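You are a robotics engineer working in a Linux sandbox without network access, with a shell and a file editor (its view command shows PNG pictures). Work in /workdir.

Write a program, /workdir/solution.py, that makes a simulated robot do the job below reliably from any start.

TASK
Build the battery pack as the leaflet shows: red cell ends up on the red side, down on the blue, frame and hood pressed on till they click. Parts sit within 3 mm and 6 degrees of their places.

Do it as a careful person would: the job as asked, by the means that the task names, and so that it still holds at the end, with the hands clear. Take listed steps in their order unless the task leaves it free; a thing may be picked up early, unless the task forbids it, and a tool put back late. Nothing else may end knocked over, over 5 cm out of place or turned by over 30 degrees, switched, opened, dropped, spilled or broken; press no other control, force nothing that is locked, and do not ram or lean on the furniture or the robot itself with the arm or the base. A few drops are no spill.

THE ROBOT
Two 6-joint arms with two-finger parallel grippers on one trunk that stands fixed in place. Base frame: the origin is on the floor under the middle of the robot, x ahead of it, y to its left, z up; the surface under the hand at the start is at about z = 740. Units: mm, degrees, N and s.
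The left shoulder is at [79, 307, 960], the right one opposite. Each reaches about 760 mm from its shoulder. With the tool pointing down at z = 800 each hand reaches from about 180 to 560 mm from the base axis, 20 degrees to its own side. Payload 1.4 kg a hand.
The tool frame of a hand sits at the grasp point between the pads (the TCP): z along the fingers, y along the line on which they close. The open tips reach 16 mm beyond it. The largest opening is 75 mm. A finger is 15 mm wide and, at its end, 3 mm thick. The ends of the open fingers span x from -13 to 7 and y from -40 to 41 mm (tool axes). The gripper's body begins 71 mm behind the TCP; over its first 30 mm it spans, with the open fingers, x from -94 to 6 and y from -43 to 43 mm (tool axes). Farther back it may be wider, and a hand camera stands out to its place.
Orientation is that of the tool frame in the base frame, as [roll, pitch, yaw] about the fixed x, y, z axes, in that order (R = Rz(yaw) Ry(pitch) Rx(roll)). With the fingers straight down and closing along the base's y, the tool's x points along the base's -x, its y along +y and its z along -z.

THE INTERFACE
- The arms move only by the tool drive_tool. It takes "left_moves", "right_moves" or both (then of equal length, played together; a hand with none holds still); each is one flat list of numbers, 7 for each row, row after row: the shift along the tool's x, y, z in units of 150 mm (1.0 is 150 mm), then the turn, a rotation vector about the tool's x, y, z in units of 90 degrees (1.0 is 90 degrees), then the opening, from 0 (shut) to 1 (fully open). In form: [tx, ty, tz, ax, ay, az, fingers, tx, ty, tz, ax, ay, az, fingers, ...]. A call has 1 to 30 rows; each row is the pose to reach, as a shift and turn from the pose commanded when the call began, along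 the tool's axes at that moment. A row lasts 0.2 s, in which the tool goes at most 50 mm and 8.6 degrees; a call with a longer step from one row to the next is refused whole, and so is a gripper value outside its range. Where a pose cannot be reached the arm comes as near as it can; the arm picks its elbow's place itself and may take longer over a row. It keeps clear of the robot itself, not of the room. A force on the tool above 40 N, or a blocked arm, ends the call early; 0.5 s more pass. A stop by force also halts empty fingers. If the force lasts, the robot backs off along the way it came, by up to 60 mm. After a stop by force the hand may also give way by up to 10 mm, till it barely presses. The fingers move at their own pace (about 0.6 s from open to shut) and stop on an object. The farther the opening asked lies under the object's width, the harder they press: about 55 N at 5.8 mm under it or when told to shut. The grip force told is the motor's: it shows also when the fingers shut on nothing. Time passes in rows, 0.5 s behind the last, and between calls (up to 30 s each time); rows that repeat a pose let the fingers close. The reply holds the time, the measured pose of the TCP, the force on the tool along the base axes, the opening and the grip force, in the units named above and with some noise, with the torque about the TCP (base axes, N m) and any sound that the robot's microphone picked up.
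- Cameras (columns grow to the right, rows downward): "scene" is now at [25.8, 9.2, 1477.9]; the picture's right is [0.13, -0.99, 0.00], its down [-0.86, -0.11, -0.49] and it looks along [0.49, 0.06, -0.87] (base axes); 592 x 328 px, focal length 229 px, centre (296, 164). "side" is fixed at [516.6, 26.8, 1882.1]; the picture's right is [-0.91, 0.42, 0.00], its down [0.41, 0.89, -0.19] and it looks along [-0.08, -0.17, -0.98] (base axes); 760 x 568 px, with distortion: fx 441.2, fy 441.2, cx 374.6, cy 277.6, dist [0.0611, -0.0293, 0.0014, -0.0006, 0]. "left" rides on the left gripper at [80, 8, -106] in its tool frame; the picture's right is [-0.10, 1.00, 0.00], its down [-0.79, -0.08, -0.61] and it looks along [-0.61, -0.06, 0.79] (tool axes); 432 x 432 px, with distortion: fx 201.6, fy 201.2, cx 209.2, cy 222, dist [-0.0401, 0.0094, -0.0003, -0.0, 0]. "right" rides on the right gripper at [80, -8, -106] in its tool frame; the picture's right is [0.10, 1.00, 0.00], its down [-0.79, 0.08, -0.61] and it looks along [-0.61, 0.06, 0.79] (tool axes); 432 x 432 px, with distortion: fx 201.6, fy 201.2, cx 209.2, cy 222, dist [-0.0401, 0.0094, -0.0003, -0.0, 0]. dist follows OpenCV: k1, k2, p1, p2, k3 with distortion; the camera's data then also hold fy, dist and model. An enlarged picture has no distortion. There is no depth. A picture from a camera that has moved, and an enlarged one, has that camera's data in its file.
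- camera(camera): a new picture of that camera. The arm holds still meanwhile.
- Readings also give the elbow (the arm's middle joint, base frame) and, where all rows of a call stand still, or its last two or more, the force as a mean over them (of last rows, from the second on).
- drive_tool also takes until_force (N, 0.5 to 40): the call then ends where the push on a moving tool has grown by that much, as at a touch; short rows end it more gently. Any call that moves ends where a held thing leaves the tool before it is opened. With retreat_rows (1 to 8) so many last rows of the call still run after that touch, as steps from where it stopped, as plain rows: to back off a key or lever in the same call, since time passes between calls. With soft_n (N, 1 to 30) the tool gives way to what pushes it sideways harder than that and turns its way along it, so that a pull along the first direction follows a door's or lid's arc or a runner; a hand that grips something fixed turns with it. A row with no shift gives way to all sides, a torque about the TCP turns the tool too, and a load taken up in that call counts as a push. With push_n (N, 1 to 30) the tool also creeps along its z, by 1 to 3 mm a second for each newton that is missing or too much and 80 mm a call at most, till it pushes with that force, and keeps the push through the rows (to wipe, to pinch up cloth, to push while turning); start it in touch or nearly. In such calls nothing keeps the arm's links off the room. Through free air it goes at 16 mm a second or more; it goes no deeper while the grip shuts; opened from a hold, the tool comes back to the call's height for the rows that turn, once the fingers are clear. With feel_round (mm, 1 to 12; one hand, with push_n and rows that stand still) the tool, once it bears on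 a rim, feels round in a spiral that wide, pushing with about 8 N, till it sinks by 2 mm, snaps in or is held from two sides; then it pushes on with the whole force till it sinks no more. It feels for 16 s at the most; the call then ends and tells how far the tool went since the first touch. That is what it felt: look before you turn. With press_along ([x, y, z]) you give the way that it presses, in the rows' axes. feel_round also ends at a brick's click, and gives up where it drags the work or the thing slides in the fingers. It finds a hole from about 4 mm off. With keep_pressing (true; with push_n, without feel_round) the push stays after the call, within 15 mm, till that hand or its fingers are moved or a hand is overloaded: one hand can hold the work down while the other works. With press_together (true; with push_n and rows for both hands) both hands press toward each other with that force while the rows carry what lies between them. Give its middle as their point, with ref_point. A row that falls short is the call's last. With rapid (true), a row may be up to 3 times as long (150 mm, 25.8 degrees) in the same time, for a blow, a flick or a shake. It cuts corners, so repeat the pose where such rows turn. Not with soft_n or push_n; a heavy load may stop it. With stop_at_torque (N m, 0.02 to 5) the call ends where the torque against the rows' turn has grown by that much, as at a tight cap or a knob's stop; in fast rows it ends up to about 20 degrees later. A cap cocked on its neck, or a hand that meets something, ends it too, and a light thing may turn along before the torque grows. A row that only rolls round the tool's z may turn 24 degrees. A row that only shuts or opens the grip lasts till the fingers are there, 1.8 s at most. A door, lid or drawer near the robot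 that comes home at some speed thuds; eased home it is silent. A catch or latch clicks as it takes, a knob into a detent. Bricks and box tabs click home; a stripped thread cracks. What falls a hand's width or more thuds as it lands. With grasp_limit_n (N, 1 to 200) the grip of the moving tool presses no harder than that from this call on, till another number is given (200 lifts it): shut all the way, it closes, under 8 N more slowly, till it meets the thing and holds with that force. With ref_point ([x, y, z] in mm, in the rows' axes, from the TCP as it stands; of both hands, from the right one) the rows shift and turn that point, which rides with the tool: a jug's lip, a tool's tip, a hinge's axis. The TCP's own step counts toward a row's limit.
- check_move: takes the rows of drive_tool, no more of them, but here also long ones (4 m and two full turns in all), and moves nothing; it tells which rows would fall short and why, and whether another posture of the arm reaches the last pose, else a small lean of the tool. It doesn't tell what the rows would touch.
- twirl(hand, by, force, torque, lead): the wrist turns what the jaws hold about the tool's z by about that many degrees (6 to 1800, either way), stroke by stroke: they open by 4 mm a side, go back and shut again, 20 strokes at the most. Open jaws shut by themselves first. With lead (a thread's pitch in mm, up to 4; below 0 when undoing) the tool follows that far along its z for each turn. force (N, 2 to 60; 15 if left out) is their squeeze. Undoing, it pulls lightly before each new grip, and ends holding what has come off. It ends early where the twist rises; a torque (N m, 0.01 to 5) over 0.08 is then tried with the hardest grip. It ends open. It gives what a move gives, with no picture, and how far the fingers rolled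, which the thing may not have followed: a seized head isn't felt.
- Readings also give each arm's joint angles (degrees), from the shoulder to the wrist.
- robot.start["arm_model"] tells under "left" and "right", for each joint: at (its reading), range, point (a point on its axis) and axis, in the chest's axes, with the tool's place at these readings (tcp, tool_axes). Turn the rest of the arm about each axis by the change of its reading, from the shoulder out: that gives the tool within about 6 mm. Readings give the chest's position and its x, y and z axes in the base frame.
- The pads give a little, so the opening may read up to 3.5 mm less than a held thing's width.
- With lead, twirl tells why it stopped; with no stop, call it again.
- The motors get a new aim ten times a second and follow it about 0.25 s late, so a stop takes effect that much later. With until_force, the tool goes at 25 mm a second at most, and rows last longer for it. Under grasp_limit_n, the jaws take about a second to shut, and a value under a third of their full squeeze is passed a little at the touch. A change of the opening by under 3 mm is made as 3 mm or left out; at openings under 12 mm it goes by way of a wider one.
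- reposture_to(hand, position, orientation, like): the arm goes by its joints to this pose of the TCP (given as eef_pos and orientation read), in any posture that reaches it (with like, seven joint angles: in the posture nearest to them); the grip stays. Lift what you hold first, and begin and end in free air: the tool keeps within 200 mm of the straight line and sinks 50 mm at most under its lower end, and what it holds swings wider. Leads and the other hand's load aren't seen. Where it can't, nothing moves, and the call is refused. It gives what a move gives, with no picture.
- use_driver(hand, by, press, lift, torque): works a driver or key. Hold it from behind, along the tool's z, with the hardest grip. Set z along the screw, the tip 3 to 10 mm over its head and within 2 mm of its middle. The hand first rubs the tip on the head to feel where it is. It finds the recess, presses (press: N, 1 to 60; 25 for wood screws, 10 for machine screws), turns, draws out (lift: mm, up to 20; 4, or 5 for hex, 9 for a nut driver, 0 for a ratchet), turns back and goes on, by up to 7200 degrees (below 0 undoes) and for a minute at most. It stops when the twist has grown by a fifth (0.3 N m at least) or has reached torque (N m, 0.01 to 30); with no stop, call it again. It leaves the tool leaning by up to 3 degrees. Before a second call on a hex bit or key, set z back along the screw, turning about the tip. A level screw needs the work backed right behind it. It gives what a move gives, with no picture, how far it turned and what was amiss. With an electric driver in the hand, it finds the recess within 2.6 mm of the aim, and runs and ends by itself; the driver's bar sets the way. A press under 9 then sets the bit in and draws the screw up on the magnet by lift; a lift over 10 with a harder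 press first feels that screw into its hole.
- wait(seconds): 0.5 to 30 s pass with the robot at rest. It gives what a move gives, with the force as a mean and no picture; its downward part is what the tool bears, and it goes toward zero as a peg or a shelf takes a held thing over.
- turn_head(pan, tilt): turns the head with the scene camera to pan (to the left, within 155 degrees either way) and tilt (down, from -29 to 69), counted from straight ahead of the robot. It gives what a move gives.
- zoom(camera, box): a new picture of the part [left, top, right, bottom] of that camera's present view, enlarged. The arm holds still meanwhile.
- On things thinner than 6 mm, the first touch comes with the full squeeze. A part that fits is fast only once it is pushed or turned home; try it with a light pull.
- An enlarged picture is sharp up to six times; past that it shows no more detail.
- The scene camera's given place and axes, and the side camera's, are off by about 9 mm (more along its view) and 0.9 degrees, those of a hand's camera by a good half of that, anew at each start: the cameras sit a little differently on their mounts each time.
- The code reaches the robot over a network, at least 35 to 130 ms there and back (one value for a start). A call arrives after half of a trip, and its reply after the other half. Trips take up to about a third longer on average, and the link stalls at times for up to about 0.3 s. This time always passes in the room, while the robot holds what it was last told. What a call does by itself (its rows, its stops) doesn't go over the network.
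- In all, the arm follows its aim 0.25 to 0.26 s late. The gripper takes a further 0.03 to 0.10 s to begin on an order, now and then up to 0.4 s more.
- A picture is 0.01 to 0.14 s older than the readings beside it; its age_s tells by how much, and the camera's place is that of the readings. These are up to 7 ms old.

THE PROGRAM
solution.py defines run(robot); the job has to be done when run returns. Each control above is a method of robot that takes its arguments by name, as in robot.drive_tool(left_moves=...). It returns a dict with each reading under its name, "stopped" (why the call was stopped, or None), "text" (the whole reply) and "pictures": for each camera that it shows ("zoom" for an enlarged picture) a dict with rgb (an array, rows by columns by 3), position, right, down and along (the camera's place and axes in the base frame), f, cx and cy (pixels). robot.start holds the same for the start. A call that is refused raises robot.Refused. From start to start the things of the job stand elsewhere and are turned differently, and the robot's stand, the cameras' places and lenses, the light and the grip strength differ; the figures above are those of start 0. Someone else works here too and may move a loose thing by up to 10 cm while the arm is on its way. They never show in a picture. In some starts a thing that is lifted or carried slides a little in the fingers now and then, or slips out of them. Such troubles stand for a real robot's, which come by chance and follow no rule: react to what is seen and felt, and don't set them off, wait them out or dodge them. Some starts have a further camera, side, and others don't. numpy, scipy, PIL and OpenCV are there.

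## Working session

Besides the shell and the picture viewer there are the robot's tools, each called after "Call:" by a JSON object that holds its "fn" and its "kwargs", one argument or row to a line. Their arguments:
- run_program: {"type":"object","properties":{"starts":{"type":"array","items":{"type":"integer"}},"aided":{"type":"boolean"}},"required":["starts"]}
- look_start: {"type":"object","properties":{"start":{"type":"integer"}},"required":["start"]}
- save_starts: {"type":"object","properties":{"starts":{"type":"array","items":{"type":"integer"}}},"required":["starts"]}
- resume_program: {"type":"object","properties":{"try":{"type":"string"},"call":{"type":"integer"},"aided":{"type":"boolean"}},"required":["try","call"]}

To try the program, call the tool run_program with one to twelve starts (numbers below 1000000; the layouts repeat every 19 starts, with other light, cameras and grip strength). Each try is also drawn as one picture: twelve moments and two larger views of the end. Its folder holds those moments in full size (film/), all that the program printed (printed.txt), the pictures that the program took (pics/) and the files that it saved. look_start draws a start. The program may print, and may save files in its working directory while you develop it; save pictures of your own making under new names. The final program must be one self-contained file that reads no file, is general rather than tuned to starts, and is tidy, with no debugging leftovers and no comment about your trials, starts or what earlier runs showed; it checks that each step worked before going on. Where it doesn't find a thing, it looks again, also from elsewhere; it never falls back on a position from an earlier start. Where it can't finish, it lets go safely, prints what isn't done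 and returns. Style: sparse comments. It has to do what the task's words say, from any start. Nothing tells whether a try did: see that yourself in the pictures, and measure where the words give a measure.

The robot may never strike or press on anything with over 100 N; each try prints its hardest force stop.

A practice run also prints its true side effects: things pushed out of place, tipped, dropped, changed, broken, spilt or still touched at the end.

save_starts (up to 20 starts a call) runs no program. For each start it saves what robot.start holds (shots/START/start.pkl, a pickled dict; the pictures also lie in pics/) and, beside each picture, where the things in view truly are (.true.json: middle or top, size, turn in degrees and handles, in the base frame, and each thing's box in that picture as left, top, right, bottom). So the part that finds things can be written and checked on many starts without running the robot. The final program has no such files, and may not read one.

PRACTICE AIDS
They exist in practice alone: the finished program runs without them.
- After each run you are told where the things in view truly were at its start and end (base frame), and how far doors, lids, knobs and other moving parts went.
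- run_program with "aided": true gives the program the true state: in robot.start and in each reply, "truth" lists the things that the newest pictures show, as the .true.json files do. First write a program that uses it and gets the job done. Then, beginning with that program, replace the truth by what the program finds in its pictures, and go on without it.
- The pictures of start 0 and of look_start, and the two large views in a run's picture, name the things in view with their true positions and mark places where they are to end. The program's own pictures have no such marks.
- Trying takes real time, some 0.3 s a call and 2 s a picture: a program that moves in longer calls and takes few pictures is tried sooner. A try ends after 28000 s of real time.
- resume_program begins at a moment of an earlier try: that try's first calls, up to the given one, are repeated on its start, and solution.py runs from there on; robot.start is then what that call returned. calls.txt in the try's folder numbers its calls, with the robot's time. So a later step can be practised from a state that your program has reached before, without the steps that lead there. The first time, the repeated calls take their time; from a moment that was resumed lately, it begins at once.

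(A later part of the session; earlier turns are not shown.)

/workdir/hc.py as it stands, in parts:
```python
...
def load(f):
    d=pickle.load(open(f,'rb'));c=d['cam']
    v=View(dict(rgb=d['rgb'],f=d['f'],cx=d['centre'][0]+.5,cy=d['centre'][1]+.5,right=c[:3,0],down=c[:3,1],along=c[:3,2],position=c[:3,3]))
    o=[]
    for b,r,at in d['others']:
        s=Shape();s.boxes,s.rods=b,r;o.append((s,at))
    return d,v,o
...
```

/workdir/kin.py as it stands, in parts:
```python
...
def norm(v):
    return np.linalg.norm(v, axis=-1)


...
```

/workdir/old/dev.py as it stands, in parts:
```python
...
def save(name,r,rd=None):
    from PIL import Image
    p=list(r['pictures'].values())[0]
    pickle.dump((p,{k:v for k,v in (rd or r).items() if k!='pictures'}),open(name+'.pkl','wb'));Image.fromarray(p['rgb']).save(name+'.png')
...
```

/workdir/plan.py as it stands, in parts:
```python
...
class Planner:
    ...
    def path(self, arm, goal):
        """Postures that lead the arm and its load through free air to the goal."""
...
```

Call:
{"fn": "run_program", "kwargs": {
  "starts": [325,326,327,328,329,330,331,332,333,334,335,336]
}}

```text
start 325: the program ran to its end; ended at 907 s after 473 calls; force stops 0; side effects: none; picture: runs/076_start325/film.png
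truly, at the start (base frame, mm): green pack cell middle [457.0, 298.0, 775.0], turned -2.0 degrees; green pack cell middle [441.0, 24.0, 775.0], turned 162.0 degrees; green pack cell middle [647.0, 108.0, 775.0], turned -110.0 degrees; green pack cell middle [485.0, 140.0, 779.0], turned -90.0 degrees; green pack cell middle [435.0, 190.0, 779.0], turned -90.0 degrees; green pack cell middle [485.0, 240.0, 779.0], turned -90.0 degrees; red bus bar middle [444.0, -323.0, 754.0], turned -161.0 degrees; blue bus bar middle [453.0, -153.0, 754.0], turned 105.0 degrees; green circuit board middle [355.0, -200.0, 749.0], turned 82.0 degrees; white spacer frame middle [495.0, -516.0, 749.0], turned 145.0 degrees; clear pack hood middle [224.0, -263.0, 773.0], turned 104.0 degrees; thing middle [521.0, 515.0, 778.0], turned -90.0 degrees; yellow cell holder middle [460.0, 190.0, 751.0], turned -90.0 degrees; pack base middle [580.0, -90.0, 781.0], turned -90.0 degrees; thing middle [627.0, 515.0, 778.0], turned -90.0 degrees; thing middle [521.0, 725.0, 778.0], turned -90.0 degrees
truly, at the end (base frame, mm): green pack cell middle [567.0, -64.0, 789.0], turned -43.0 degrees; green pack cell middle [567.0, -90.0, 789.0], turned 142.0 degrees; green pack cell middle [567.0, -116.0, 789.0], turned -131.0 degrees; green pack cell middle [593.0, -90.0, 789.0], turned -107.0 degrees; green pack cell middle [593.0, -116.0, 789.0], turned -120.0 degrees; green pack cell middle [593.0, -64.0, 789.0], turned -130.0 degrees; red bus bar middle [566.0, -90.0, 838.0], turned -91.0 degrees; blue bus bar middle [593.0, -90.0, 838.0], turned -90.0 degrees; green circuit board middle [580.0, -90.0, 842.0], turned -90.0 degrees; white spacer frame middle [580.0, -90.0, 822.0], turned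 -90.0 degrees; clear pack hood middle [580.0, -90.0, 824.0], turned 89.0 degrees
The pack is built.

start 326: the program ran to its end; ended at 807 s after 455 calls; force stops 0; side effects: none; picture: runs/076_start326/film.png
truly, at the start (base frame, mm): green pack cell middle [499.0, 214.0, 775.0], turned 6.0 degrees; green pack cell middle [372.0, -6.0, 775.0], turned -160.0 degrees; green pack cell middle [476.0, -236.0, 775.0], turned -111.0 degrees; green pack cell middle [592.0, 28.0, 779.0], turned -115.0 degrees; green pack cell middle [568.0, 95.0, 779.0], turned -115.0 degrees; green pack cell middle [634.0, 119.0, 779.0], turned -115.0 degrees; red bus bar middle [412.0, -177.0, 754.0], turned -172.0 degrees; blue bus bar middle [553.0, -192.0, 754.0], turned -72.0 degrees; green circuit board middle [499.0, -58.0, 749.0], turned -93.0 degrees; white spacer frame middle [509.0, -333.0, 749.0], turned -179.0 degrees; clear pack hood middle [475.0, -476.0, 773.0], turned 87.0 degrees; thing middle [571.0, 465.0, 778.0], turned -90.0 degrees; thing middle [571.0, 675.0, 778.0], turned -90.0 degrees; pack base middle [630.0, -140.0, 781.0], turned -90.0 degrees; thing middle [677.0, 465.0, 778.0], turned -90.0 degrees
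truly, at the end (base frame, mm): green pack cell middle [618.0, -114.0, 789.0], turned -24.0 degrees; green pack cell middle [618.0, -140.0, 789.0], turned 180.0 degrees; green pack cell middle [617.0, -166.0, 789.0], turned -113.0 degrees; green pack cell middle [644.0, -140.0, 789.0], turned -139.0 degrees; green pack cell middle [644.0, -166.0, 789.0], turned -146.0 degrees; green pack cell middle [643.0, -114.0, 789.0], turned -139.0 degrees; red bus bar middle [617.0, -140.0, 838.0], turned -90.0 degrees; blue bus bar middle [643.0, -140.0, 838.0], turned -90.0 degrees; green circuit board middle [630.0, -140.0, 842.0], turned -90.0 degrees; white spacer frame middle [630.0, -140.0, 822.0], turned -90.0 degrees; clear pack hood middle [630.0, -140.0, 824.0], turned 91.0 degrees
The pack is built.

start 327: the program ran to its end; ended at 1056 s after 599 calls; force stops 0; side effects: none; picture: runs/076_start327/film.png
truly, at the start (base frame, mm): green pack cell middle [529.0, 118.0, 775.0], turned -177.0 degrees; green pack cell middle [581.0, 427.0, 775.0], turned 128.0 degrees; green pack cell middle [412.0, 242.0, 775.0], turned 25.0 degrees; green pack cell middle [558.0, 258.0, 779.0], turned -98.0 degrees; green pack cell middle [515.0, 315.0, 779.0], turned -98.0 degrees; green pack cell middle [572.0, 357.0, 779.0], turned -98.0 degrees; red bus bar middle [674.0, -107.0, 754.0], turned 80.0 degrees; blue bus bar middle [335.0, -342.0, 754.0], turned 143.0 degrees; green circuit board middle [502.0, 27.0, 749.0], turned 95.0 degrees; white spacer frame middle [399.0, 108.0, 749.0], turned 55.0 degrees; clear pack hood middle [784.0, -212.0, 773.0], turned -161.0 degrees; yellow cell holder middle [540.0, 311.0, 751.0], turned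 -98.0 degrees; thing middle [571.0, 665.0, 778.0], turned -90.0 degrees
truly, at the end (base frame, mm): green pack cell middle [617.0, 60.0, 789.0], turned -176.0 degrees; green pack cell middle [617.0, 34.0, 789.0], turned 88.0 degrees; green pack cell middle [617.0, 86.0, 789.0], turned 14.0 degrees; green pack cell middle [643.0, 86.0, 789.0], turned -107.0 degrees; green pack cell middle [642.0, 60.0, 789.0], turned -124.0 degrees; green pack cell middle [642.0, 35.0, 789.0], turned -124.0 degrees; red bus bar middle [616.0, 60.0, 838.0], turned -90.0 degrees; blue bus bar middle [642.0, 60.0, 838.0], turned -90.0 degrees; green circuit board middle [628.0, 61.0, 842.0], turned -90.0 degrees; white spacer frame middle [630.0, 60.0, 822.0], turned 90.0 degrees; clear pack hood middle [630.0, 60.0, 824.0], turned 90.0 degrees
Setback: right arm: stopped in row 23 (right hand): the held thing left the tool; the commanded pose is now the measured one
The pack is built.

start 328: the program ran to its end; ended at 1051 s after 588 calls; force stops 0; side effects: none; picture: runs/076_start328/film.png
truly, at the start (base frame, mm): green pack cell middle [463.0, 456.0, 775.0], turned 21.0 degrees; green pack cell middle [570.0, 77.0, 775.0], turned -16.0 degrees; green pack cell middle [488.0, 143.0, 775.0], turned 130.0 degrees; green pack cell middle [597.0, 266.0, 779.0], turned -103.0 degrees; green pack cell middle [560.0, 326.0, 779.0], turned -103.0 degrees; green pack cell middle [620.0, 364.0, 779.0], turned -103.0 degrees; red bus bar middle [656.0, -124.0, 754.0], turned 67.0 degrees; blue bus bar middle [531.0, -228.0, 754.0], turned -130.0 degrees; green circuit board middle [420.0, 47.0, 749.0], turned -117.0 degrees; white spacer frame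 middle [445.0, -90.0, 749.0], turned -160.0 degrees; clear pack hood middle [372.0, -341.0, 773.0], turned -20.0 degrees; thing middle [619.0, -545.0, 779.0], turned -90.0 degrees; yellow cell holder middle [584.0, 320.0, 751.0], turned -103.0 degrees
truly, at the end (base frame, mm): green pack cell middle [667.0, 86.0, 789.0], turned -13.0 degrees; green pack cell middle [667.0, 60.0, 789.0], turned -26.0 degrees; green pack cell middle [667.0, 34.0, 789.0], turned 130.0 degrees; green pack cell middle [693.0, 86.0, 789.0], turned -123.0 degrees; green pack cell middle [693.0, 60.0, 789.0], turned -135.0 degrees; green pack cell middle [693.0, 34.0, 789.0], turned -151.0 degrees; red bus bar middle [668.0, 60.0, 838.0], turned -89.0 degrees; blue bus bar middle [693.0, 60.0, 838.0], turned -90.0 degrees; green circuit board middle [681.0, 59.0, 842.0], turned -90.0 degrees; white spacer frame middle [680.0, 60.0, 822.0], turned -89.0 degrees; clear pack hood middle [680.0, 60.0, 824.0], turned 90.0 degrees
Setback: the red bus bar is not where it was
The pack is built.

start 329: the program ran to its end; ended at 917 s after 514 calls; force stops 0; side effects: none; picture: runs/076_start329/film.png
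truly, at the start (base frame, mm): green pack cell middle [573.0, 174.0, 775.0], turned 70.0 degrees; green pack cell middle [441.0, 166.0, 775.0], turned 174.0 degrees; green pack cell middle [390.0, 401.0, 775.0], turned -165.0 degrees; green pack cell middle [544.0, 307.0, 779.0], turned -102.0 degrees; green pack cell middle [506.0, 366.0, 779.0], turned -102.0 degrees; green pack cell middle [565.0, 404.0, 779.0], turned -102.0 degrees; red bus bar middle [464.0, 36.0, 754.0], turned -171.0 degrees; blue bus bar middle [348.0, -388.0, 754.0], turned -91.0 degrees; green circuit board middle [630.0, -274.0, 749.0], turned -55.0 degrees; white spacer frame middle [507.0, -224.0, 749.0], turned 141.0 degrees; clear pack hood middle [759.0, -329.0, 773.0], turned 21.0 degrees; yellow cell holder middle [530.0, 361.0, 751.0], turned -102.0 degrees; thing middle [569.0, -545.0, 779.0], turned -90.0 degrees; thing middle [571.0, 665.0, 778.0], turned -90.0 degrees
truly, at the end (base frame, mm): green pack cell middle [617.0, 60.0, 789.0], turned 70.0 degrees; green pack cell middle [617.0, 34.0, 789.0], turned 166.0 degrees; green pack cell middle [617.0, 86.0, 789.0], turned 155.0 degrees; green pack cell middle [643.0, 60.0, 789.0], turned -125.0 degrees; green pack cell middle [642.0, 34.0, 789.0], turned -123.0 degrees; green pack cell middle [642.0, 86.0, 789.0], turned -144.0 degrees; red bus bar middle [617.0, 60.0, 838.0], turned -90.0 degrees; blue bus bar middle [643.0, 60.0, 838.0], turned -90.0 degrees; green circuit board middle [631.0, 60.0, 842.0], turned -90.0 degrees; white spacer frame middle [629.0, 60.0, 822.0], turned 90.0 degrees; clear pack hood middle [629.0, 60.0, 824.0], turned 90.0 degrees
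The pack is built.

start 330: the program ran to its end; ended at 961 s after 527 calls; force stops 0; side effects: none; picture: runs/076_start330/film.png
truly, at the start (base frame, mm): green pack cell middle [486.0, 36.0, 775.0], turned 20.0 degrees; green pack cell middle [431.0, 24.0, 775.0], turned 10.0 degrees; green pack cell middle [564.0, 316.0, 775.0], turned 80.0 degrees; green pack cell middle [623.0, 168.0, 779.0], turned -58.0 degrees; green pack cell middle [554.0, 183.0, 779.0], turned -58.0 degrees; green pack cell middle [570.0, 252.0, 779.0], turned -58.0 degrees; red bus bar middle [519.0, -330.0, 754.0], turned 56.0 degrees; blue bus bar middle [433.0, -454.0, 754.0], turned 179.0 degrees; green circuit board middle [471.0, -101.0, 749.0], turned -126.0 degrees; white spacer frame middle [572.0, -203.0, 749.0], turned -5.0 degrees; clear pack hood middle [777.0, -327.0, 773.0], turned 22.0 degrees; yellow cell holder middle [575.0, 196.0, 751.0], turned -58.0 degrees; thing middle [569.0, -645.0, 779.0], turned -90.0 degrees; pack base middle [630.0, -40.0, 781.0], turned -90.0 degrees
truly, at the end (base frame, mm): green pack cell middle [617.0, -15.0, 789.0], turned 11.0 degrees; green pack cell middle [617.0, -67.0, 789.0], turned -9.0 degrees; green pack cell middle [616.0, -41.0, 789.0], turned 40.0 degrees; green pack cell middle [642.0, -14.0, 789.0], turned -78.0 degrees; green pack cell middle [642.0, -67.0, 789.0], turned -79.0 degrees; green pack cell middle [643.0, -40.0, 789.0], turned -97.0 degrees; red bus bar middle [617.0, -41.0, 838.0], turned -90.0 degrees; blue bus bar middle [643.0, -41.0, 838.0], turned -90.0 degrees; green circuit board middle [630.0, -41.0, 842.0], turned -90.0 degrees; white spacer frame middle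 [629.0, -41.0, 822.0], turned 90.0 degrees; clear pack hood middle [629.0, -41.0, 824.0], turned 90.0 degrees
The pack is built.

start 331: the program ran to its end; ended at 1102 s after 587 calls; force stops 0; side effects: none; picture: runs/076_start331/film.png
truly, at the start (base frame, mm): green pack cell middle [706.0, 105.0, 775.0], turned 11.0 degrees; green pack cell middle [619.0, 76.0, 775.0], turned -162.0 degrees; green pack cell middle [495.0, 59.0, 775.0], turned -165.0 degrees; green pack cell middle [572.0, 216.0, 779.0], turned -68.0 degrees; green pack cell middle [507.0, 243.0, 779.0], turned -68.0 degrees; green pack cell middle [535.0, 308.0, 779.0], turned -68.0 degrees; red bus bar middle [561.0, -386.0, 754.0], turned 90.0 degrees; blue bus bar middle [473.0, -495.0, 754.0], turned -119.0 degrees; green circuit board middle [429.0, -223.0, 749.0], turned 83.0 degrees; white spacer frame middle [511.0, -97.0, 749.0], turned -17.0 degrees; clear pack hood middle [675.0, -334.0, 773.0], turned -152.0 degrees; yellow cell holder middle [530.0, 253.0, 751.0], turned -68.0 degrees; thing middle [621.0, 565.0, 778.0], turned -90.0 degrees
truly, at the end (base frame, mm): green pack cell middle [668.0, -14.0, 789.0], turned -11.0 degrees; green pack cell middle [667.0, -66.0, 789.0], turned -171.0 degrees; green pack cell middle [667.0, -40.0, 789.0], turned 174.0 degrees; green pack cell middle [693.0, -67.0, 789.0], turned -101.0 degrees; green pack cell middle [693.0, -40.0, 789.0], turned -98.0 degrees; green pack cell middle [694.0, -15.0, 789.0], turned -89.0 degrees; red bus bar middle [667.0, -40.0, 838.0], turned -91.0 degrees; blue bus bar middle [693.0, -40.0, 838.0], turned -90.0 degrees; green circuit board middle [680.0,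 -40.0, 842.0], turned -90.0 degrees; white spacer frame middle [680.0, -40.0, 822.0], turned -90.0 degrees; clear pack hood middle [680.0, -40.0, 824.0], turned 90.0 degrees
Setback: the red bus bar is not where it was
The pack is built.

start 332: the program ran to its end; ended at 893 s after 503 calls; force stops 0; side effects: none; picture: runs/076_start332/film.png
truly, at the start (base frame, mm): green pack cell middle [554.0, 284.0, 775.0], turned 102.0 degrees; green pack cell middle [416.0, 232.0, 775.0], turned -115.0 degrees; green pack cell middle [469.0, 256.0, 775.0], turned 156.0 degrees; green pack cell middle [493.0, 349.0, 779.0], turned -92.0 degrees; green pack cell middle [445.0, 400.0, 779.0], turned -92.0 degrees; green pack cell middle [496.0, 449.0, 779.0], turned -92.0 degrees; red bus bar middle [321.0, -124.0, 754.0], turned -107.0 degrees; blue bus bar middle [497.0, -40.0, 754.0], turned -93.0 degrees; green circuit board middle [485.0, 139.0, 749.0], turned -84.0 degrees; white spacer frame middle [354.0, 146.0, 749.0], turned 36.0 degrees; clear pack hood middle [728.0, -62.0, 773.0], turned -97.0 degrees; yellow cell holder middle [470.0, 400.0, 751.0], turned -92.0 degrees
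truly, at the end (base frame, mm): green pack cell middle [617.0, 160.0, 789.0], turned 82.0 degrees; green pack cell middle [617.0, 134.0, 789.0], turned -124.0 degrees; green pack cell middle [617.0, 186.0, 789.0], turned 156.0 degrees; green pack cell middle [643.0, 134.0, 789.0], turned -122.0 degrees; green pack cell middle [643.0, 186.0, 789.0], turned -112.0 degrees; green pack cell middle [643.0, 160.0, 789.0], turned -131.0 degrees; red bus bar middle [617.0, 160.0, 838.0], turned -89.0 degrees; blue bus bar middle [642.0, 160.0, 838.0], turned -89.0 degrees; green circuit board middle [629.0, 160.0, 842.0], turned -90.0 degrees; white spacer frame middle [630.0, 160.0, 822.0], turned 91.0 degrees; clear pack hood middle [630.0, 160.0, 824.0], turned 91.0 degrees
The pack is built.

start 333: the program ran to its end; ended at 1081 s after 583 calls; force stops 0; side effects: none; picture: runs/076_start333/film.png
truly, at the start (base frame, mm): green pack cell middle [582.0, 251.0, 775.0], turned -121.0 degrees; green pack cell middle [750.0, 132.0, 775.0], turned -93.0 degrees; green pack cell middle [451.0, 7.0, 775.0], turned 155.0 degrees; green pack cell middle [506.0, 183.0, 779.0], turned -64.0 degrees; green pack cell middle [439.0, 206.0, 779.0], turned -64.0 degrees; green pack cell middle [462.0, 273.0, 779.0], turned -64.0 degrees; red bus bar middle [556.0, -474.0, 754.0], turned -166.0 degrees; blue bus bar middle [500.0, -395.0, 754.0], turned -14.0 degrees; green circuit board middle [559.0, -295.0, 749.0], turned -23.0 degrees; white spacer frame middle [511.0, -170.0, 749.0], turned -5.0 degrees; clear pack hood middle [710.0, -235.0, 773.0], turned -21.0 degrees; yellow cell holder middle [462.0, 217.0, 751.0], turned -64.0 degrees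; thing middle [621.0, 565.0, 778.0], turned -90.0 degrees
truly, at the end (base frame, mm): green pack cell middle [666.0, -14.0, 789.0], turned -129.0 degrees; green pack cell middle [667.0, -66.0, 789.0], turned -114.0 degrees; green pack cell middle [667.0, -40.0, 789.0], turned 142.0 degrees; green pack cell middle [693.0, -41.0, 789.0], turned -101.0 degrees; green pack cell middle [692.0, -15.0, 789.0], turned 117.0 degrees; green pack cell middle [693.0, -66.0, 789.0], turned -95.0 degrees; red bus bar middle [666.0, -41.0, 838.0], turned -90.0 degrees; blue bus bar middle [693.0, -41.0, 838.0], turned -91.0 degrees; green circuit board middle [678.0, -41.0, 842.0], turned -90.0 degrees; white spacer frame middle [679.0, -40.0, 822.0], turned 90.0 degrees; clear pack hood middle [679.0, -40.0, 824.0], turned 90.0 degrees
Setback: right arm: stopped in row 7 (right hand): the held thing left the tool; the commanded pose is now the measured one
The pack is built.

start 334: the program ran to its end; ended at 1196 s after 650 calls; force stops 0; side effects: none; picture: runs/076_start334/film.png
truly, at the start (base frame, mm): green pack cell middle [351.0, -31.0, 775.0], turned 24.0 degrees; green pack cell middle [639.0, 47.0, 775.0], turned 121.0 degrees; green pack cell middle [562.0, 160.0, 775.0], turned -179.0 degrees; green pack cell middle [504.0, 139.0, 779.0], turned -88.0 degrees; green pack cell middle [452.0, 187.0, 779.0], turned -88.0 degrees; green pack cell middle [500.0, 239.0, 779.0], turned -88.0 degrees; red bus bar middle [779.0, -210.0, 754.0], turned -179.0 degrees; blue bus bar middle [383.0, -342.0, 754.0], turned 68.0 degrees; green circuit board middle [491.0, -60.0, 749.0], turned 131.0 degrees; white spacer frame middle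 [531.0, -264.0, 749.0], turned -58.0 degrees; clear pack hood middle [505.0, -411.0, 773.0], turned -22.0 degrees; thing middle [571.0, 515.0, 778.0], turned -90.0 degrees; pack base middle [630.0, -90.0, 781.0], turned -90.0 degrees; yellow cell holder middle [477.0, 188.0, 751.0], turned -88.0 degrees
truly, at the end (base frame, mm): green pack cell middle [616.0, -116.0, 789.0], turned 5.0 degrees; green pack cell middle [616.0, -90.0, 789.0], turned 94.0 degrees; green pack cell middle [616.0, -63.0, 789.0], turned 162.0 degrees; green pack cell middle [642.0, -116.0, 789.0], turned -101.0 degrees; green pack cell middle [642.0, -90.0, 789.0], turned -125.0 degrees; green pack cell middle [642.0, -64.0, 789.0], turned -107.0 degrees; red bus bar middle [616.0, -90.0, 838.0], turned -89.0 degrees; blue bus bar middle [642.0, -90.0, 838.0], turned -89.0 degrees; green circuit board middle [628.0, -90.0, 842.0], turned -90.0 degrees; white spacer frame middle [629.0, -90.0, 822.0], turned -89.0 degrees; clear pack hood middle [629.0, -90.0, 824.0], turned 90.0 degrees
Setback: the red bus bar is not where it was
The pack is built.

start 335: the program ran to its end; ended at 1054 s after 579 calls; force stops 0; side effects: none; picture: runs/076_start335/film.png
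truly, at the start (base frame, mm): green pack cell middle [563.0, 60.0, 775.0], turned 19.0 degrees; green pack cell middle [483.0, -40.0, 775.0], turned 91.0 degrees; green pack cell middle [500.0, 65.0, 775.0], turned 178.0 degrees; green pack cell middle [484.0, 221.0, 779.0], turned -105.0 degrees; green pack cell middle [449.0, 282.0, 779.0], turned -105.0 degrees; green pack cell middle [510.0, 317.0, 779.0], turned -105.0 degrees; red bus bar middle [419.0, -493.0, 754.0], turned 51.0 degrees; blue bus bar middle [369.0, -95.0, 754.0], turned -14.0 degrees; green circuit board middle [398.0, -294.0, 749.0], turned 60.0 degrees; white spacer frame middle [552.0, -215.0, 749.0], turned 150.0 degrees; clear pack hood middle [642.0, -390.0, 773.0], turned 73.0 degrees; yellow cell holder middle [473.0, 275.0, 751.0], turned -105.0 degrees; thing middle [521.0, 565.0, 778.0], turned -90.0 degrees; thing middle [627.0, 565.0, 778.0], turned -90.0 degrees; pack base middle [580.0, -40.0, 781.0], turned -90.0 degrees
truly, at the end (base frame, mm): green pack cell middle [567.0, -40.0, 789.0], turned 29.0 degrees; green pack cell middle [567.0, -66.0, 789.0], turned 80.0 degrees; green pack cell middle [567.0, -14.0, 789.0], turned 178.0 degrees; green pack cell middle [593.0, -66.0, 789.0], turned -146.0 degrees; green pack cell middle [593.0, -14.0, 789.0], turned -135.0 degrees; green pack cell middle [593.0, -40.0, 789.0], turned -132.0 degrees; red bus bar middle [567.0, -40.0, 838.0], turned -90.0 degrees; blue bus bar middle [592.0, -40.0, 838.0], turned -90.0 degrees; green circuit board middle [580.0, -39.0, 842.0], turned -90.0 degrees; white spacer frame middle [580.0, -40.0, 822.0], turned 90.0 degrees; clear pack hood middle [580.0, -40.0, 824.0], turned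 89.0 degrees
Setback: right arm: stopped in row 13 (right hand): the held thing left the tool; the commanded pose is now the measured one
Setback: right arm: stopped in row 14 (right hand): the held thing left the tool; the commanded pose is now the measured one
Setback: right arm: stopped in row 16 (right hand): the held thing left the tool; the commanded pose is now the measured one
The pack is built.

start 336: the program ran to its end; ended at 862 s after 493 calls; force stops 0; side effects: none; picture: runs/076_start336/film.png
truly, at the start (base frame, mm): green pack cell middle [629.0, 63.0, 775.0], turned -51.0 degrees; green pack cell middle [489.0, 49.0, 775.0], turned -92.0 degrees; green pack cell middle [595.0, 12.0, 775.0], turned 7.0 degrees; green pack cell middle [521.0, 113.0, 779.0], turned -83.0 degrees; green pack cell middle [466.0, 156.0, 779.0], turned -83.0 degrees; green pack cell middle [510.0, 212.0, 779.0], turned -83.0 degrees; red bus bar middle [507.0, -421.0, 754.0], turned 54.0 degrees; blue bus bar middle [647.0, -311.0, 754.0], turned -69.0 degrees; green circuit board middle [482.0, -96.0, 749.0], turned -117.0 degrees; white spacer frame middle [333.0, -116.0, 749.0], turned 115.0 degrees; clear pack hood middle [331.0, -307.0, 773.0], turned 85.0 degrees; thing middle [571.0, 465.0, 778.0], turned -90.0 degrees; pack base middle [630.0, -140.0, 781.0], turned -90.0 degrees; yellow cell holder middle [490.0, 159.0, 751.0], turned -83.0 degrees; thing middle [571.0, 675.0, 778.0], turned -90.0 degrees; thing middle [677.0, 465.0, 778.0], turned -90.0 degrees
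truly, at the end (base frame, mm): green pack cell middle [617.0, -114.0, 789.0], turned -59.0 degrees; green pack cell middle [617.0, -140.0, 789.0], turned -123.0 degrees; green pack cell middle [617.0, -166.0, 789.0], turned -11.0 degrees; green pack cell middle [643.0, -166.0, 789.0], turned -101.0 degrees; green pack cell middle [643.0, -140.0, 789.0], turned -124.0 degrees; green pack cell middle [643.0, -114.0, 789.0], turned -114.0 degrees; red bus bar middle [617.0, -140.0, 838.0], turned -91.0 degrees; blue bus bar middle [643.0, -140.0, 838.0], turned -90.0 degrees; green circuit board middle [630.0, -140.0, 842.0], turned -90.0 degrees; white spacer frame middle [630.0, -140.0, 822.0], turned 89.0 degrees; clear pack hood middle [630.0, -140.0, 824.0], turned 89.0 degrees
The pack is built.
```

```bash
cd /workdir; cat > pol.py <<'E'
import sys,glob,os,json,numpy as np
from PIL import Image,ImageDraw
run=sys.argv[1];ims=[];ends=[]
for d in sorted(glob.glob('runs/%s_start*'%run)):
    calls=[l.split() for l in open(d+'/calls.txt')]
    pc=[int(c[0]) for c in calls if c[3] in('zoom','camera')]
    fs=sorted([f for f in glob.glob(d+'/pics/*.png') if not os.path.basename(f).startswith('000_')],key=lambda f:int(os.path.basename(f).split('_')[0]))
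    P=[np.array(json.load(open(f[:-3]+'json'))['position']) for f in fs]
    k=next(i for i in range(1,len(fs)) if pc[i]==pc[i-1]+1 and max(P[i][2],P[i-1][2])<1300 and np.linalg.norm(P[i]-P[i-1])>100)
    for f,l in((fs[k-2],ims),(fs[-1],ends)):
        i=Image.open(f).convert('RGB').resize((300,300),Image.LANCZOS).rotate(180);ImageDraw.Draw(i).text((3,3),d[-3:],fill='yellow');l.append(i)
for n,l in(('cells',ims),('ends',ends)):
    M=Image.new('RGB',(1200,900))
    for k,i in enumerate(l): M.paste(i,(k%4*300,k//4*300))
    M.save('/tmp/%s.png'%n)
E
python3 pol.py 076
```

```text
(no output)
```

View /tmp/cells.png

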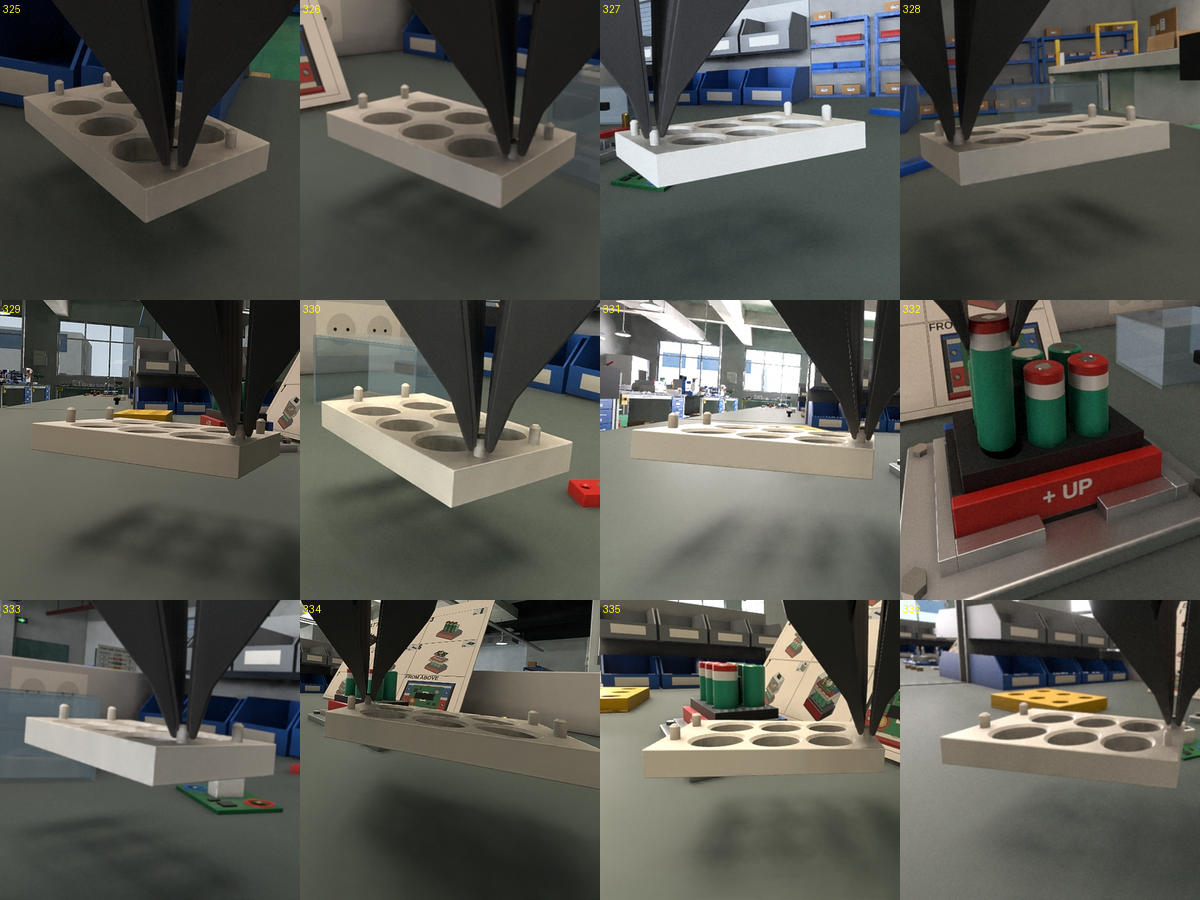

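View /tmp/ends.png

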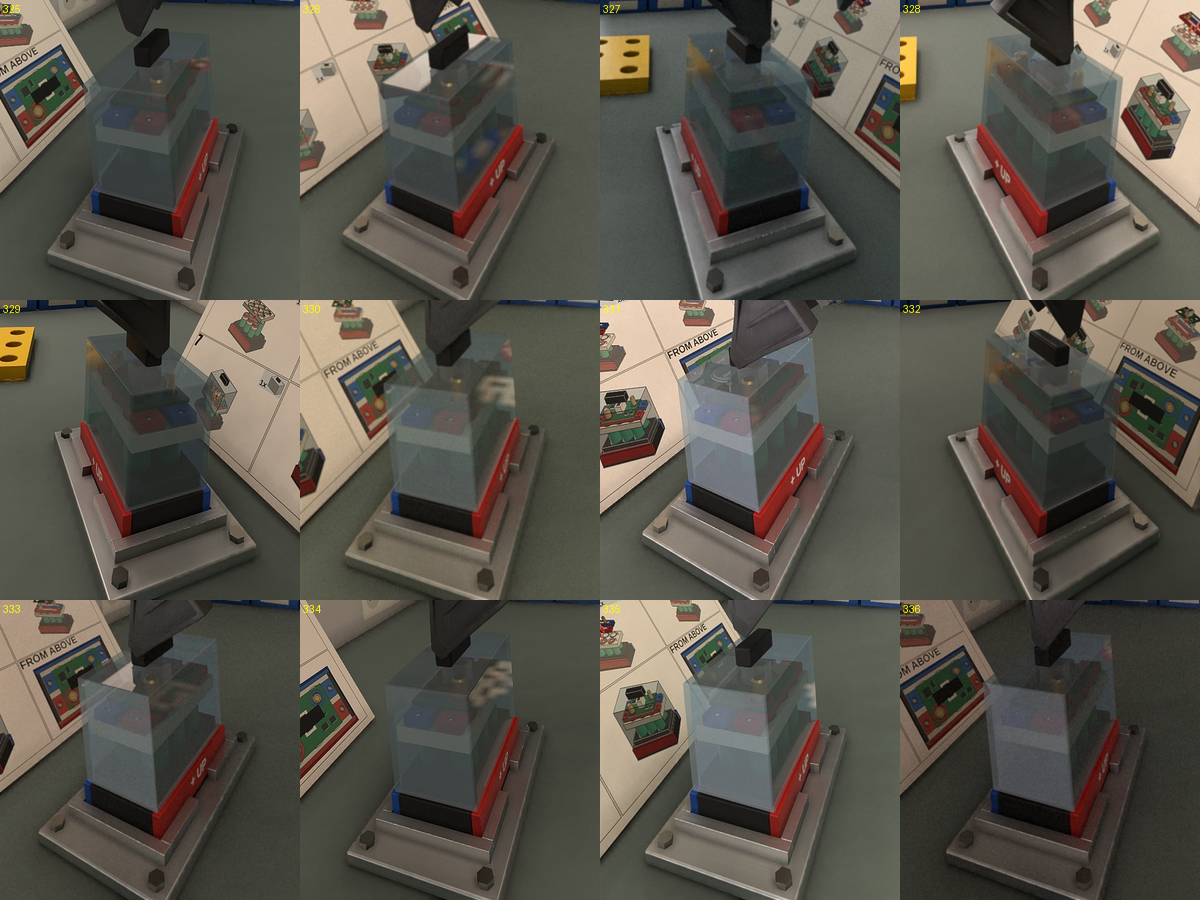

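```bash
cd /workdir; sed -i 's/(fs\[k-2\],ims)/(fs[k-1],ims)/' pol.py; python3 pol.py 076
```

```text
(no output)
```

View /tmp/cells.png

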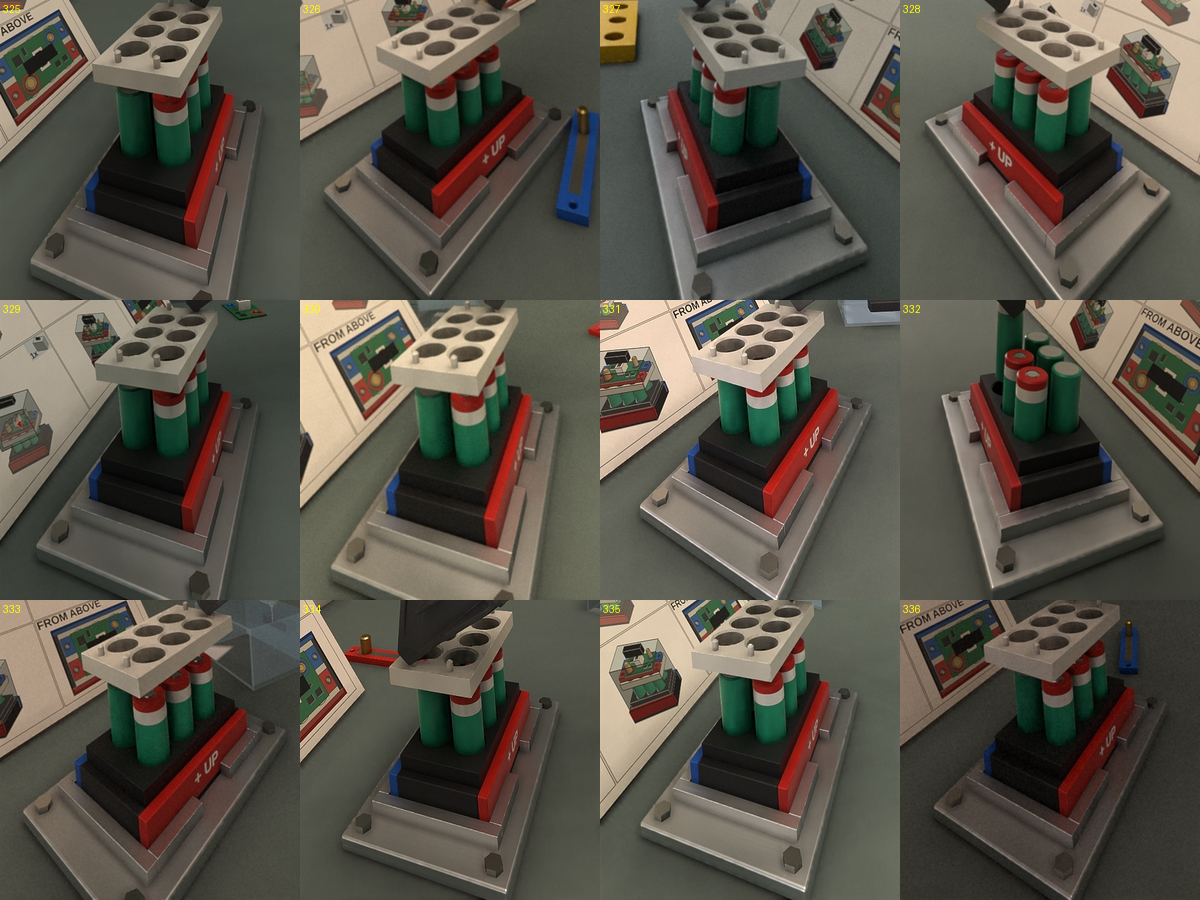

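```bash
cd /workdir; cat > pol2.py <<'E'
import sys,glob,os,json,numpy as np,cv2
from PIL import Image,ImageDraw
run=sys.argv[1];ims=[]
for d in sorted(glob.glob('runs/%s_start*'%run)):
    fs=sorted([f for f in glob.glob(d+'/pics/*.png') if not os.path.basename(f).startswith('000_')],key=lambda f:int(os.path.basename(f).split('_')[0]))
    J=[json.load(open(f[:-3]+'json')) for f in fs]
    hand=[i for i in range(len(fs)) if J[i]['position'][2]<1300]
    def pack(i):
        h=cv2.cvtColor(np.array(Image.open(fs[i]).convert('RGB')),cv2.COLOR_RGB2HSV)
        red=((h[...,0]<6)|(h[...,0]>174))&(h[...,1]>140)&(h[...,2]>40)
        return red.mean()>.025
    flags=[pack(i) for i in hand[:110]]
    ends=[hand[k] for k in range(len(flags)-2) if flags[k] and not flags[k+1] and not flags[k+2]]
    print(d,ends)
    i=Image.open(fs[ends[3]]).convert('RGB').resize((300,300),Image.LANCZOS).rotate(180);ImageDraw.Draw(i).text((3,3),d[-3:],fill='yellow');ims.append(i)
M=Image.new('RGB',(1200,900))
for k,i in enumerate(ims): M.paste(i,(k%4*300,k//4*300))
M.save('/tmp/cells.png')
E
python3 pol2.py 076; for s in 327 328 331 333 334 335; do echo == $s; grep -E "reposture_to|turn_head" runs/076_start$s/calls.txt | tail -n +4 | awk '{printf "%s %s; ",$1,$4}'; echo; done
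```

```text
runs/076_start325 [16, 26, 37, 54, 64, 76, 90, 106]
runs/076_start326 [14, 29, 39, 58, 85, 98]
runs/076_start327 [16, 30, 42, 66, 91, 110]
runs/076_start328 [16, 30, 48, 83, 97]
runs/076_start329 [16, 26, 39, 74, 86, 111]
runs/076_start330 [16, 28, 41, 54, 76, 89, 110]
runs/076_start331 [16, 33, 48, 62, 74, 89, 99]
runs/076_start332 [16, 26, 40, 99]
runs/076_start333 [16, 49, 63, 77, 83, 100, 108, 125]
runs/076_start334 [16, 31, 44, 76, 89, 103]
runs/076_start335 [16, 29, 39, 88, 108]
runs/076_start336 [16, 34, 46, 57, 70, 84, 97]
== 327
266 reposture_to; 270 reposture_to; 290 reposture_to; 293 turn_head; 510 turn_head; 595 reposture_to; 
== 328
126 reposture_to; 290 reposture_to; 306 reposture_to; 372 reposture_to; 406 turn_head; 584 reposture_to; 
== 331
283 reposture_to; 301 reposture_to; 317 reposture_to; 351 turn_head; 494 reposture_to; 507 turn_head; 585 reposture_to; 
== 333
57 reposture_to; 60 turn_head; 349 reposture_to; 497 turn_head; 581 reposture_to; 
== 334
370 reposture_to; 379 turn_head; 405 turn_head; 431 turn_head; 648 reposture_to; 
== 335
203 reposture_to; 326 reposture_to; 329 turn_head; 353 reposture_to; 356 turn_head; 418 reposture_to; 421 turn_head; 487 turn_head; 
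```

View /tmp/cells.png

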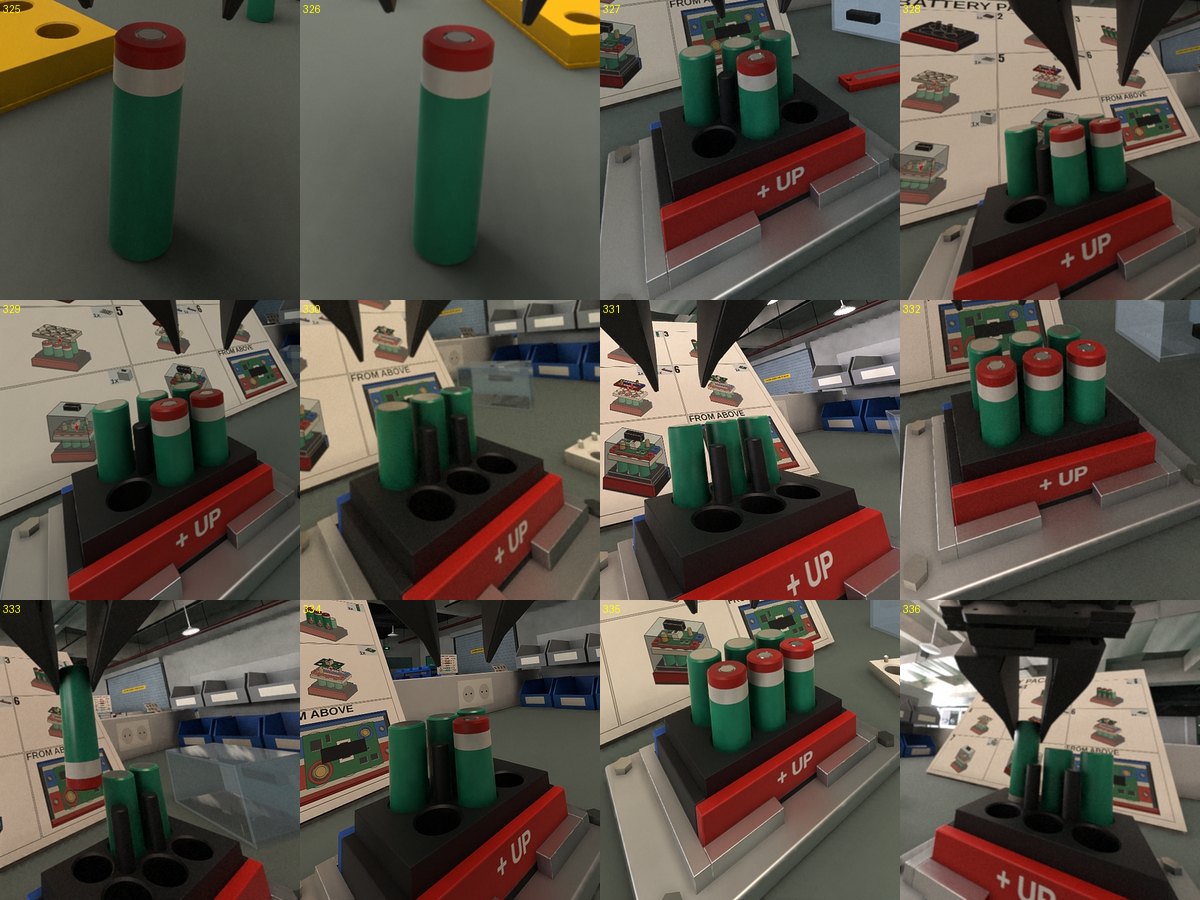

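```bash
cd /workdir; python3 - <<'E'
import glob,os
from PIL import Image,ImageDraw
ims=[]
def get(s,call=None,idx=None):
    d='runs/076_start%d'%s;calls=[l.split() for l in open(d+'/calls.txt')]
    pc=[int(c[0]) for c in calls if c[3] in('zoom','camera')]
    fs=sorted([f for f in glob.glob(d+'/pics/*.png') if not os.path.basename(f).startswith('000_')],key=lambda f:int(os.path.basename(f).split('_')[0]))
    k=idx if idx is not None else max(i for i,c in enumerate(pc) if c<call)
    i=Image.open(fs[k]).convert('RGB').resize((300,300),Image.LANCZOS).rotate(180);ImageDraw.Draw(i).text((3,3),'%d call %d'%(s,pc[k]),fill='yellow');ims.append(i)
get(325,idx=76);get(326,idx=85)
for s,c in((327,290),(333,57),(335,326),(335,353),(335,418),(328,406),(331,351),(334,379),(334,405),(334,431)): get(s,c)
M=Image.new('RGB',(1200,900))
for k,i in enumerate(ims): M.paste(i,(k%4*300,k//4*300))
M.save('/tmp/m.png')
E
```

```text
(no output)
```

View /tmp/m.png

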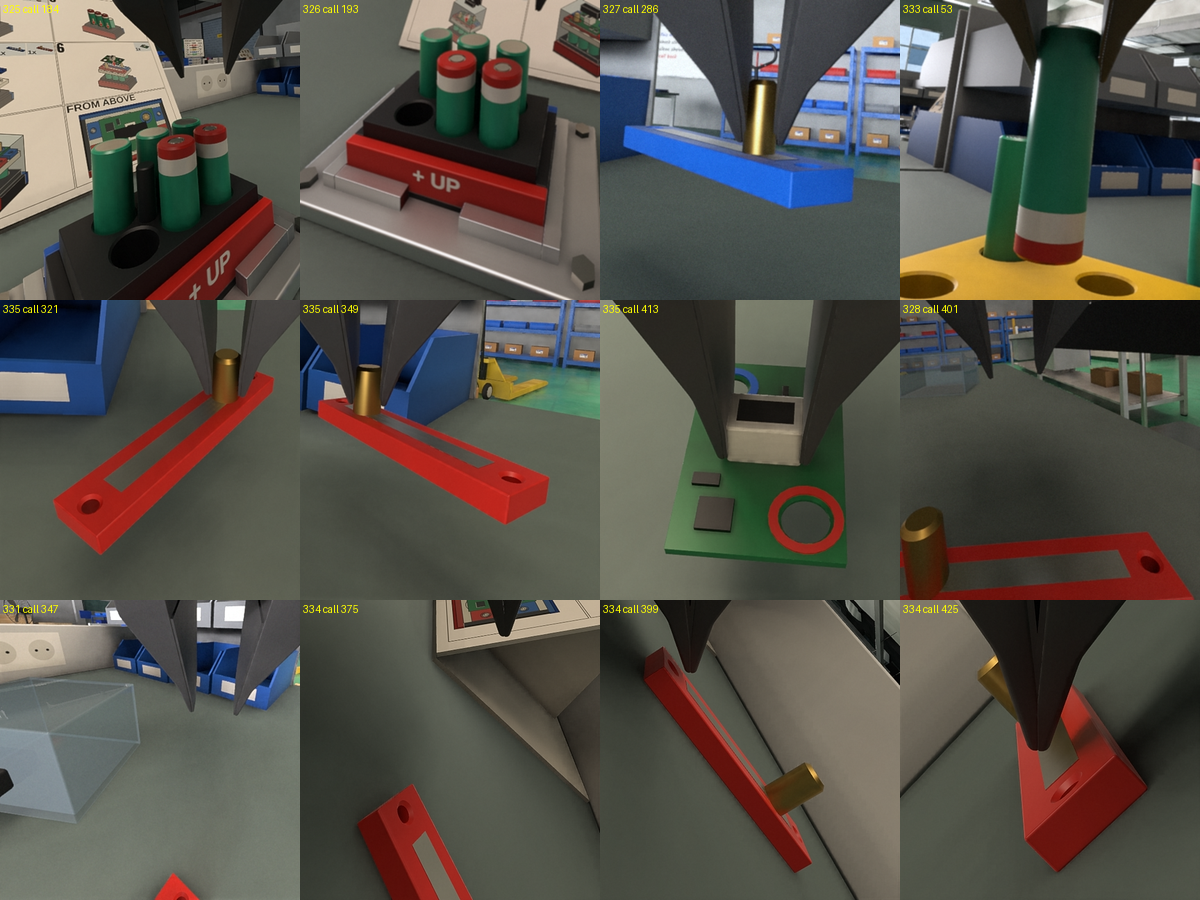

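```bash
cd /workdir; cmp solution.py old/final_076.py && cmp solution.py runs/076_start336/solution.py && echo same; head -16 solution.py; grep -n -i -E "trial|earlier|layout|debug|todo:|run [0-9]|start [0-9]|practice|#dev" solution.py; grep -n -E "^(import|from) " solution.py; python3 -m py_compile solution.py && echo ok
```

```text
same
"""Builds the battery pack: cells, frame, bus bars, board and hood, each guided home by a hand camera."""
import copy
import re
from functools import cached_property

import cv2
import numpy as np
from scipy.linalg import block_diag
from scipy.spatial.transform import Rotation

DEG = np.pi / 180
TABLE = 740.
JOINT_LOW = np.array([-140, -88, 2, -88, -80, -118])
JOINT_HIGH = np.array([140, 118, 175, 88, 80, 118])
STIFFNESS = np.array([80, 80, 80, 10, 10, 10]) * 1000 * DEG ** 2  # N mm for a degree squared
WRIST = np.array([44, 0, 166.3])
2:import copy
3:import re
4:from functools import cached_property
6:import cv2
7:import numpy as np
8:from scipy.linalg import block_diag
9:from scipy.spatial.transform import Rotation
ok
```

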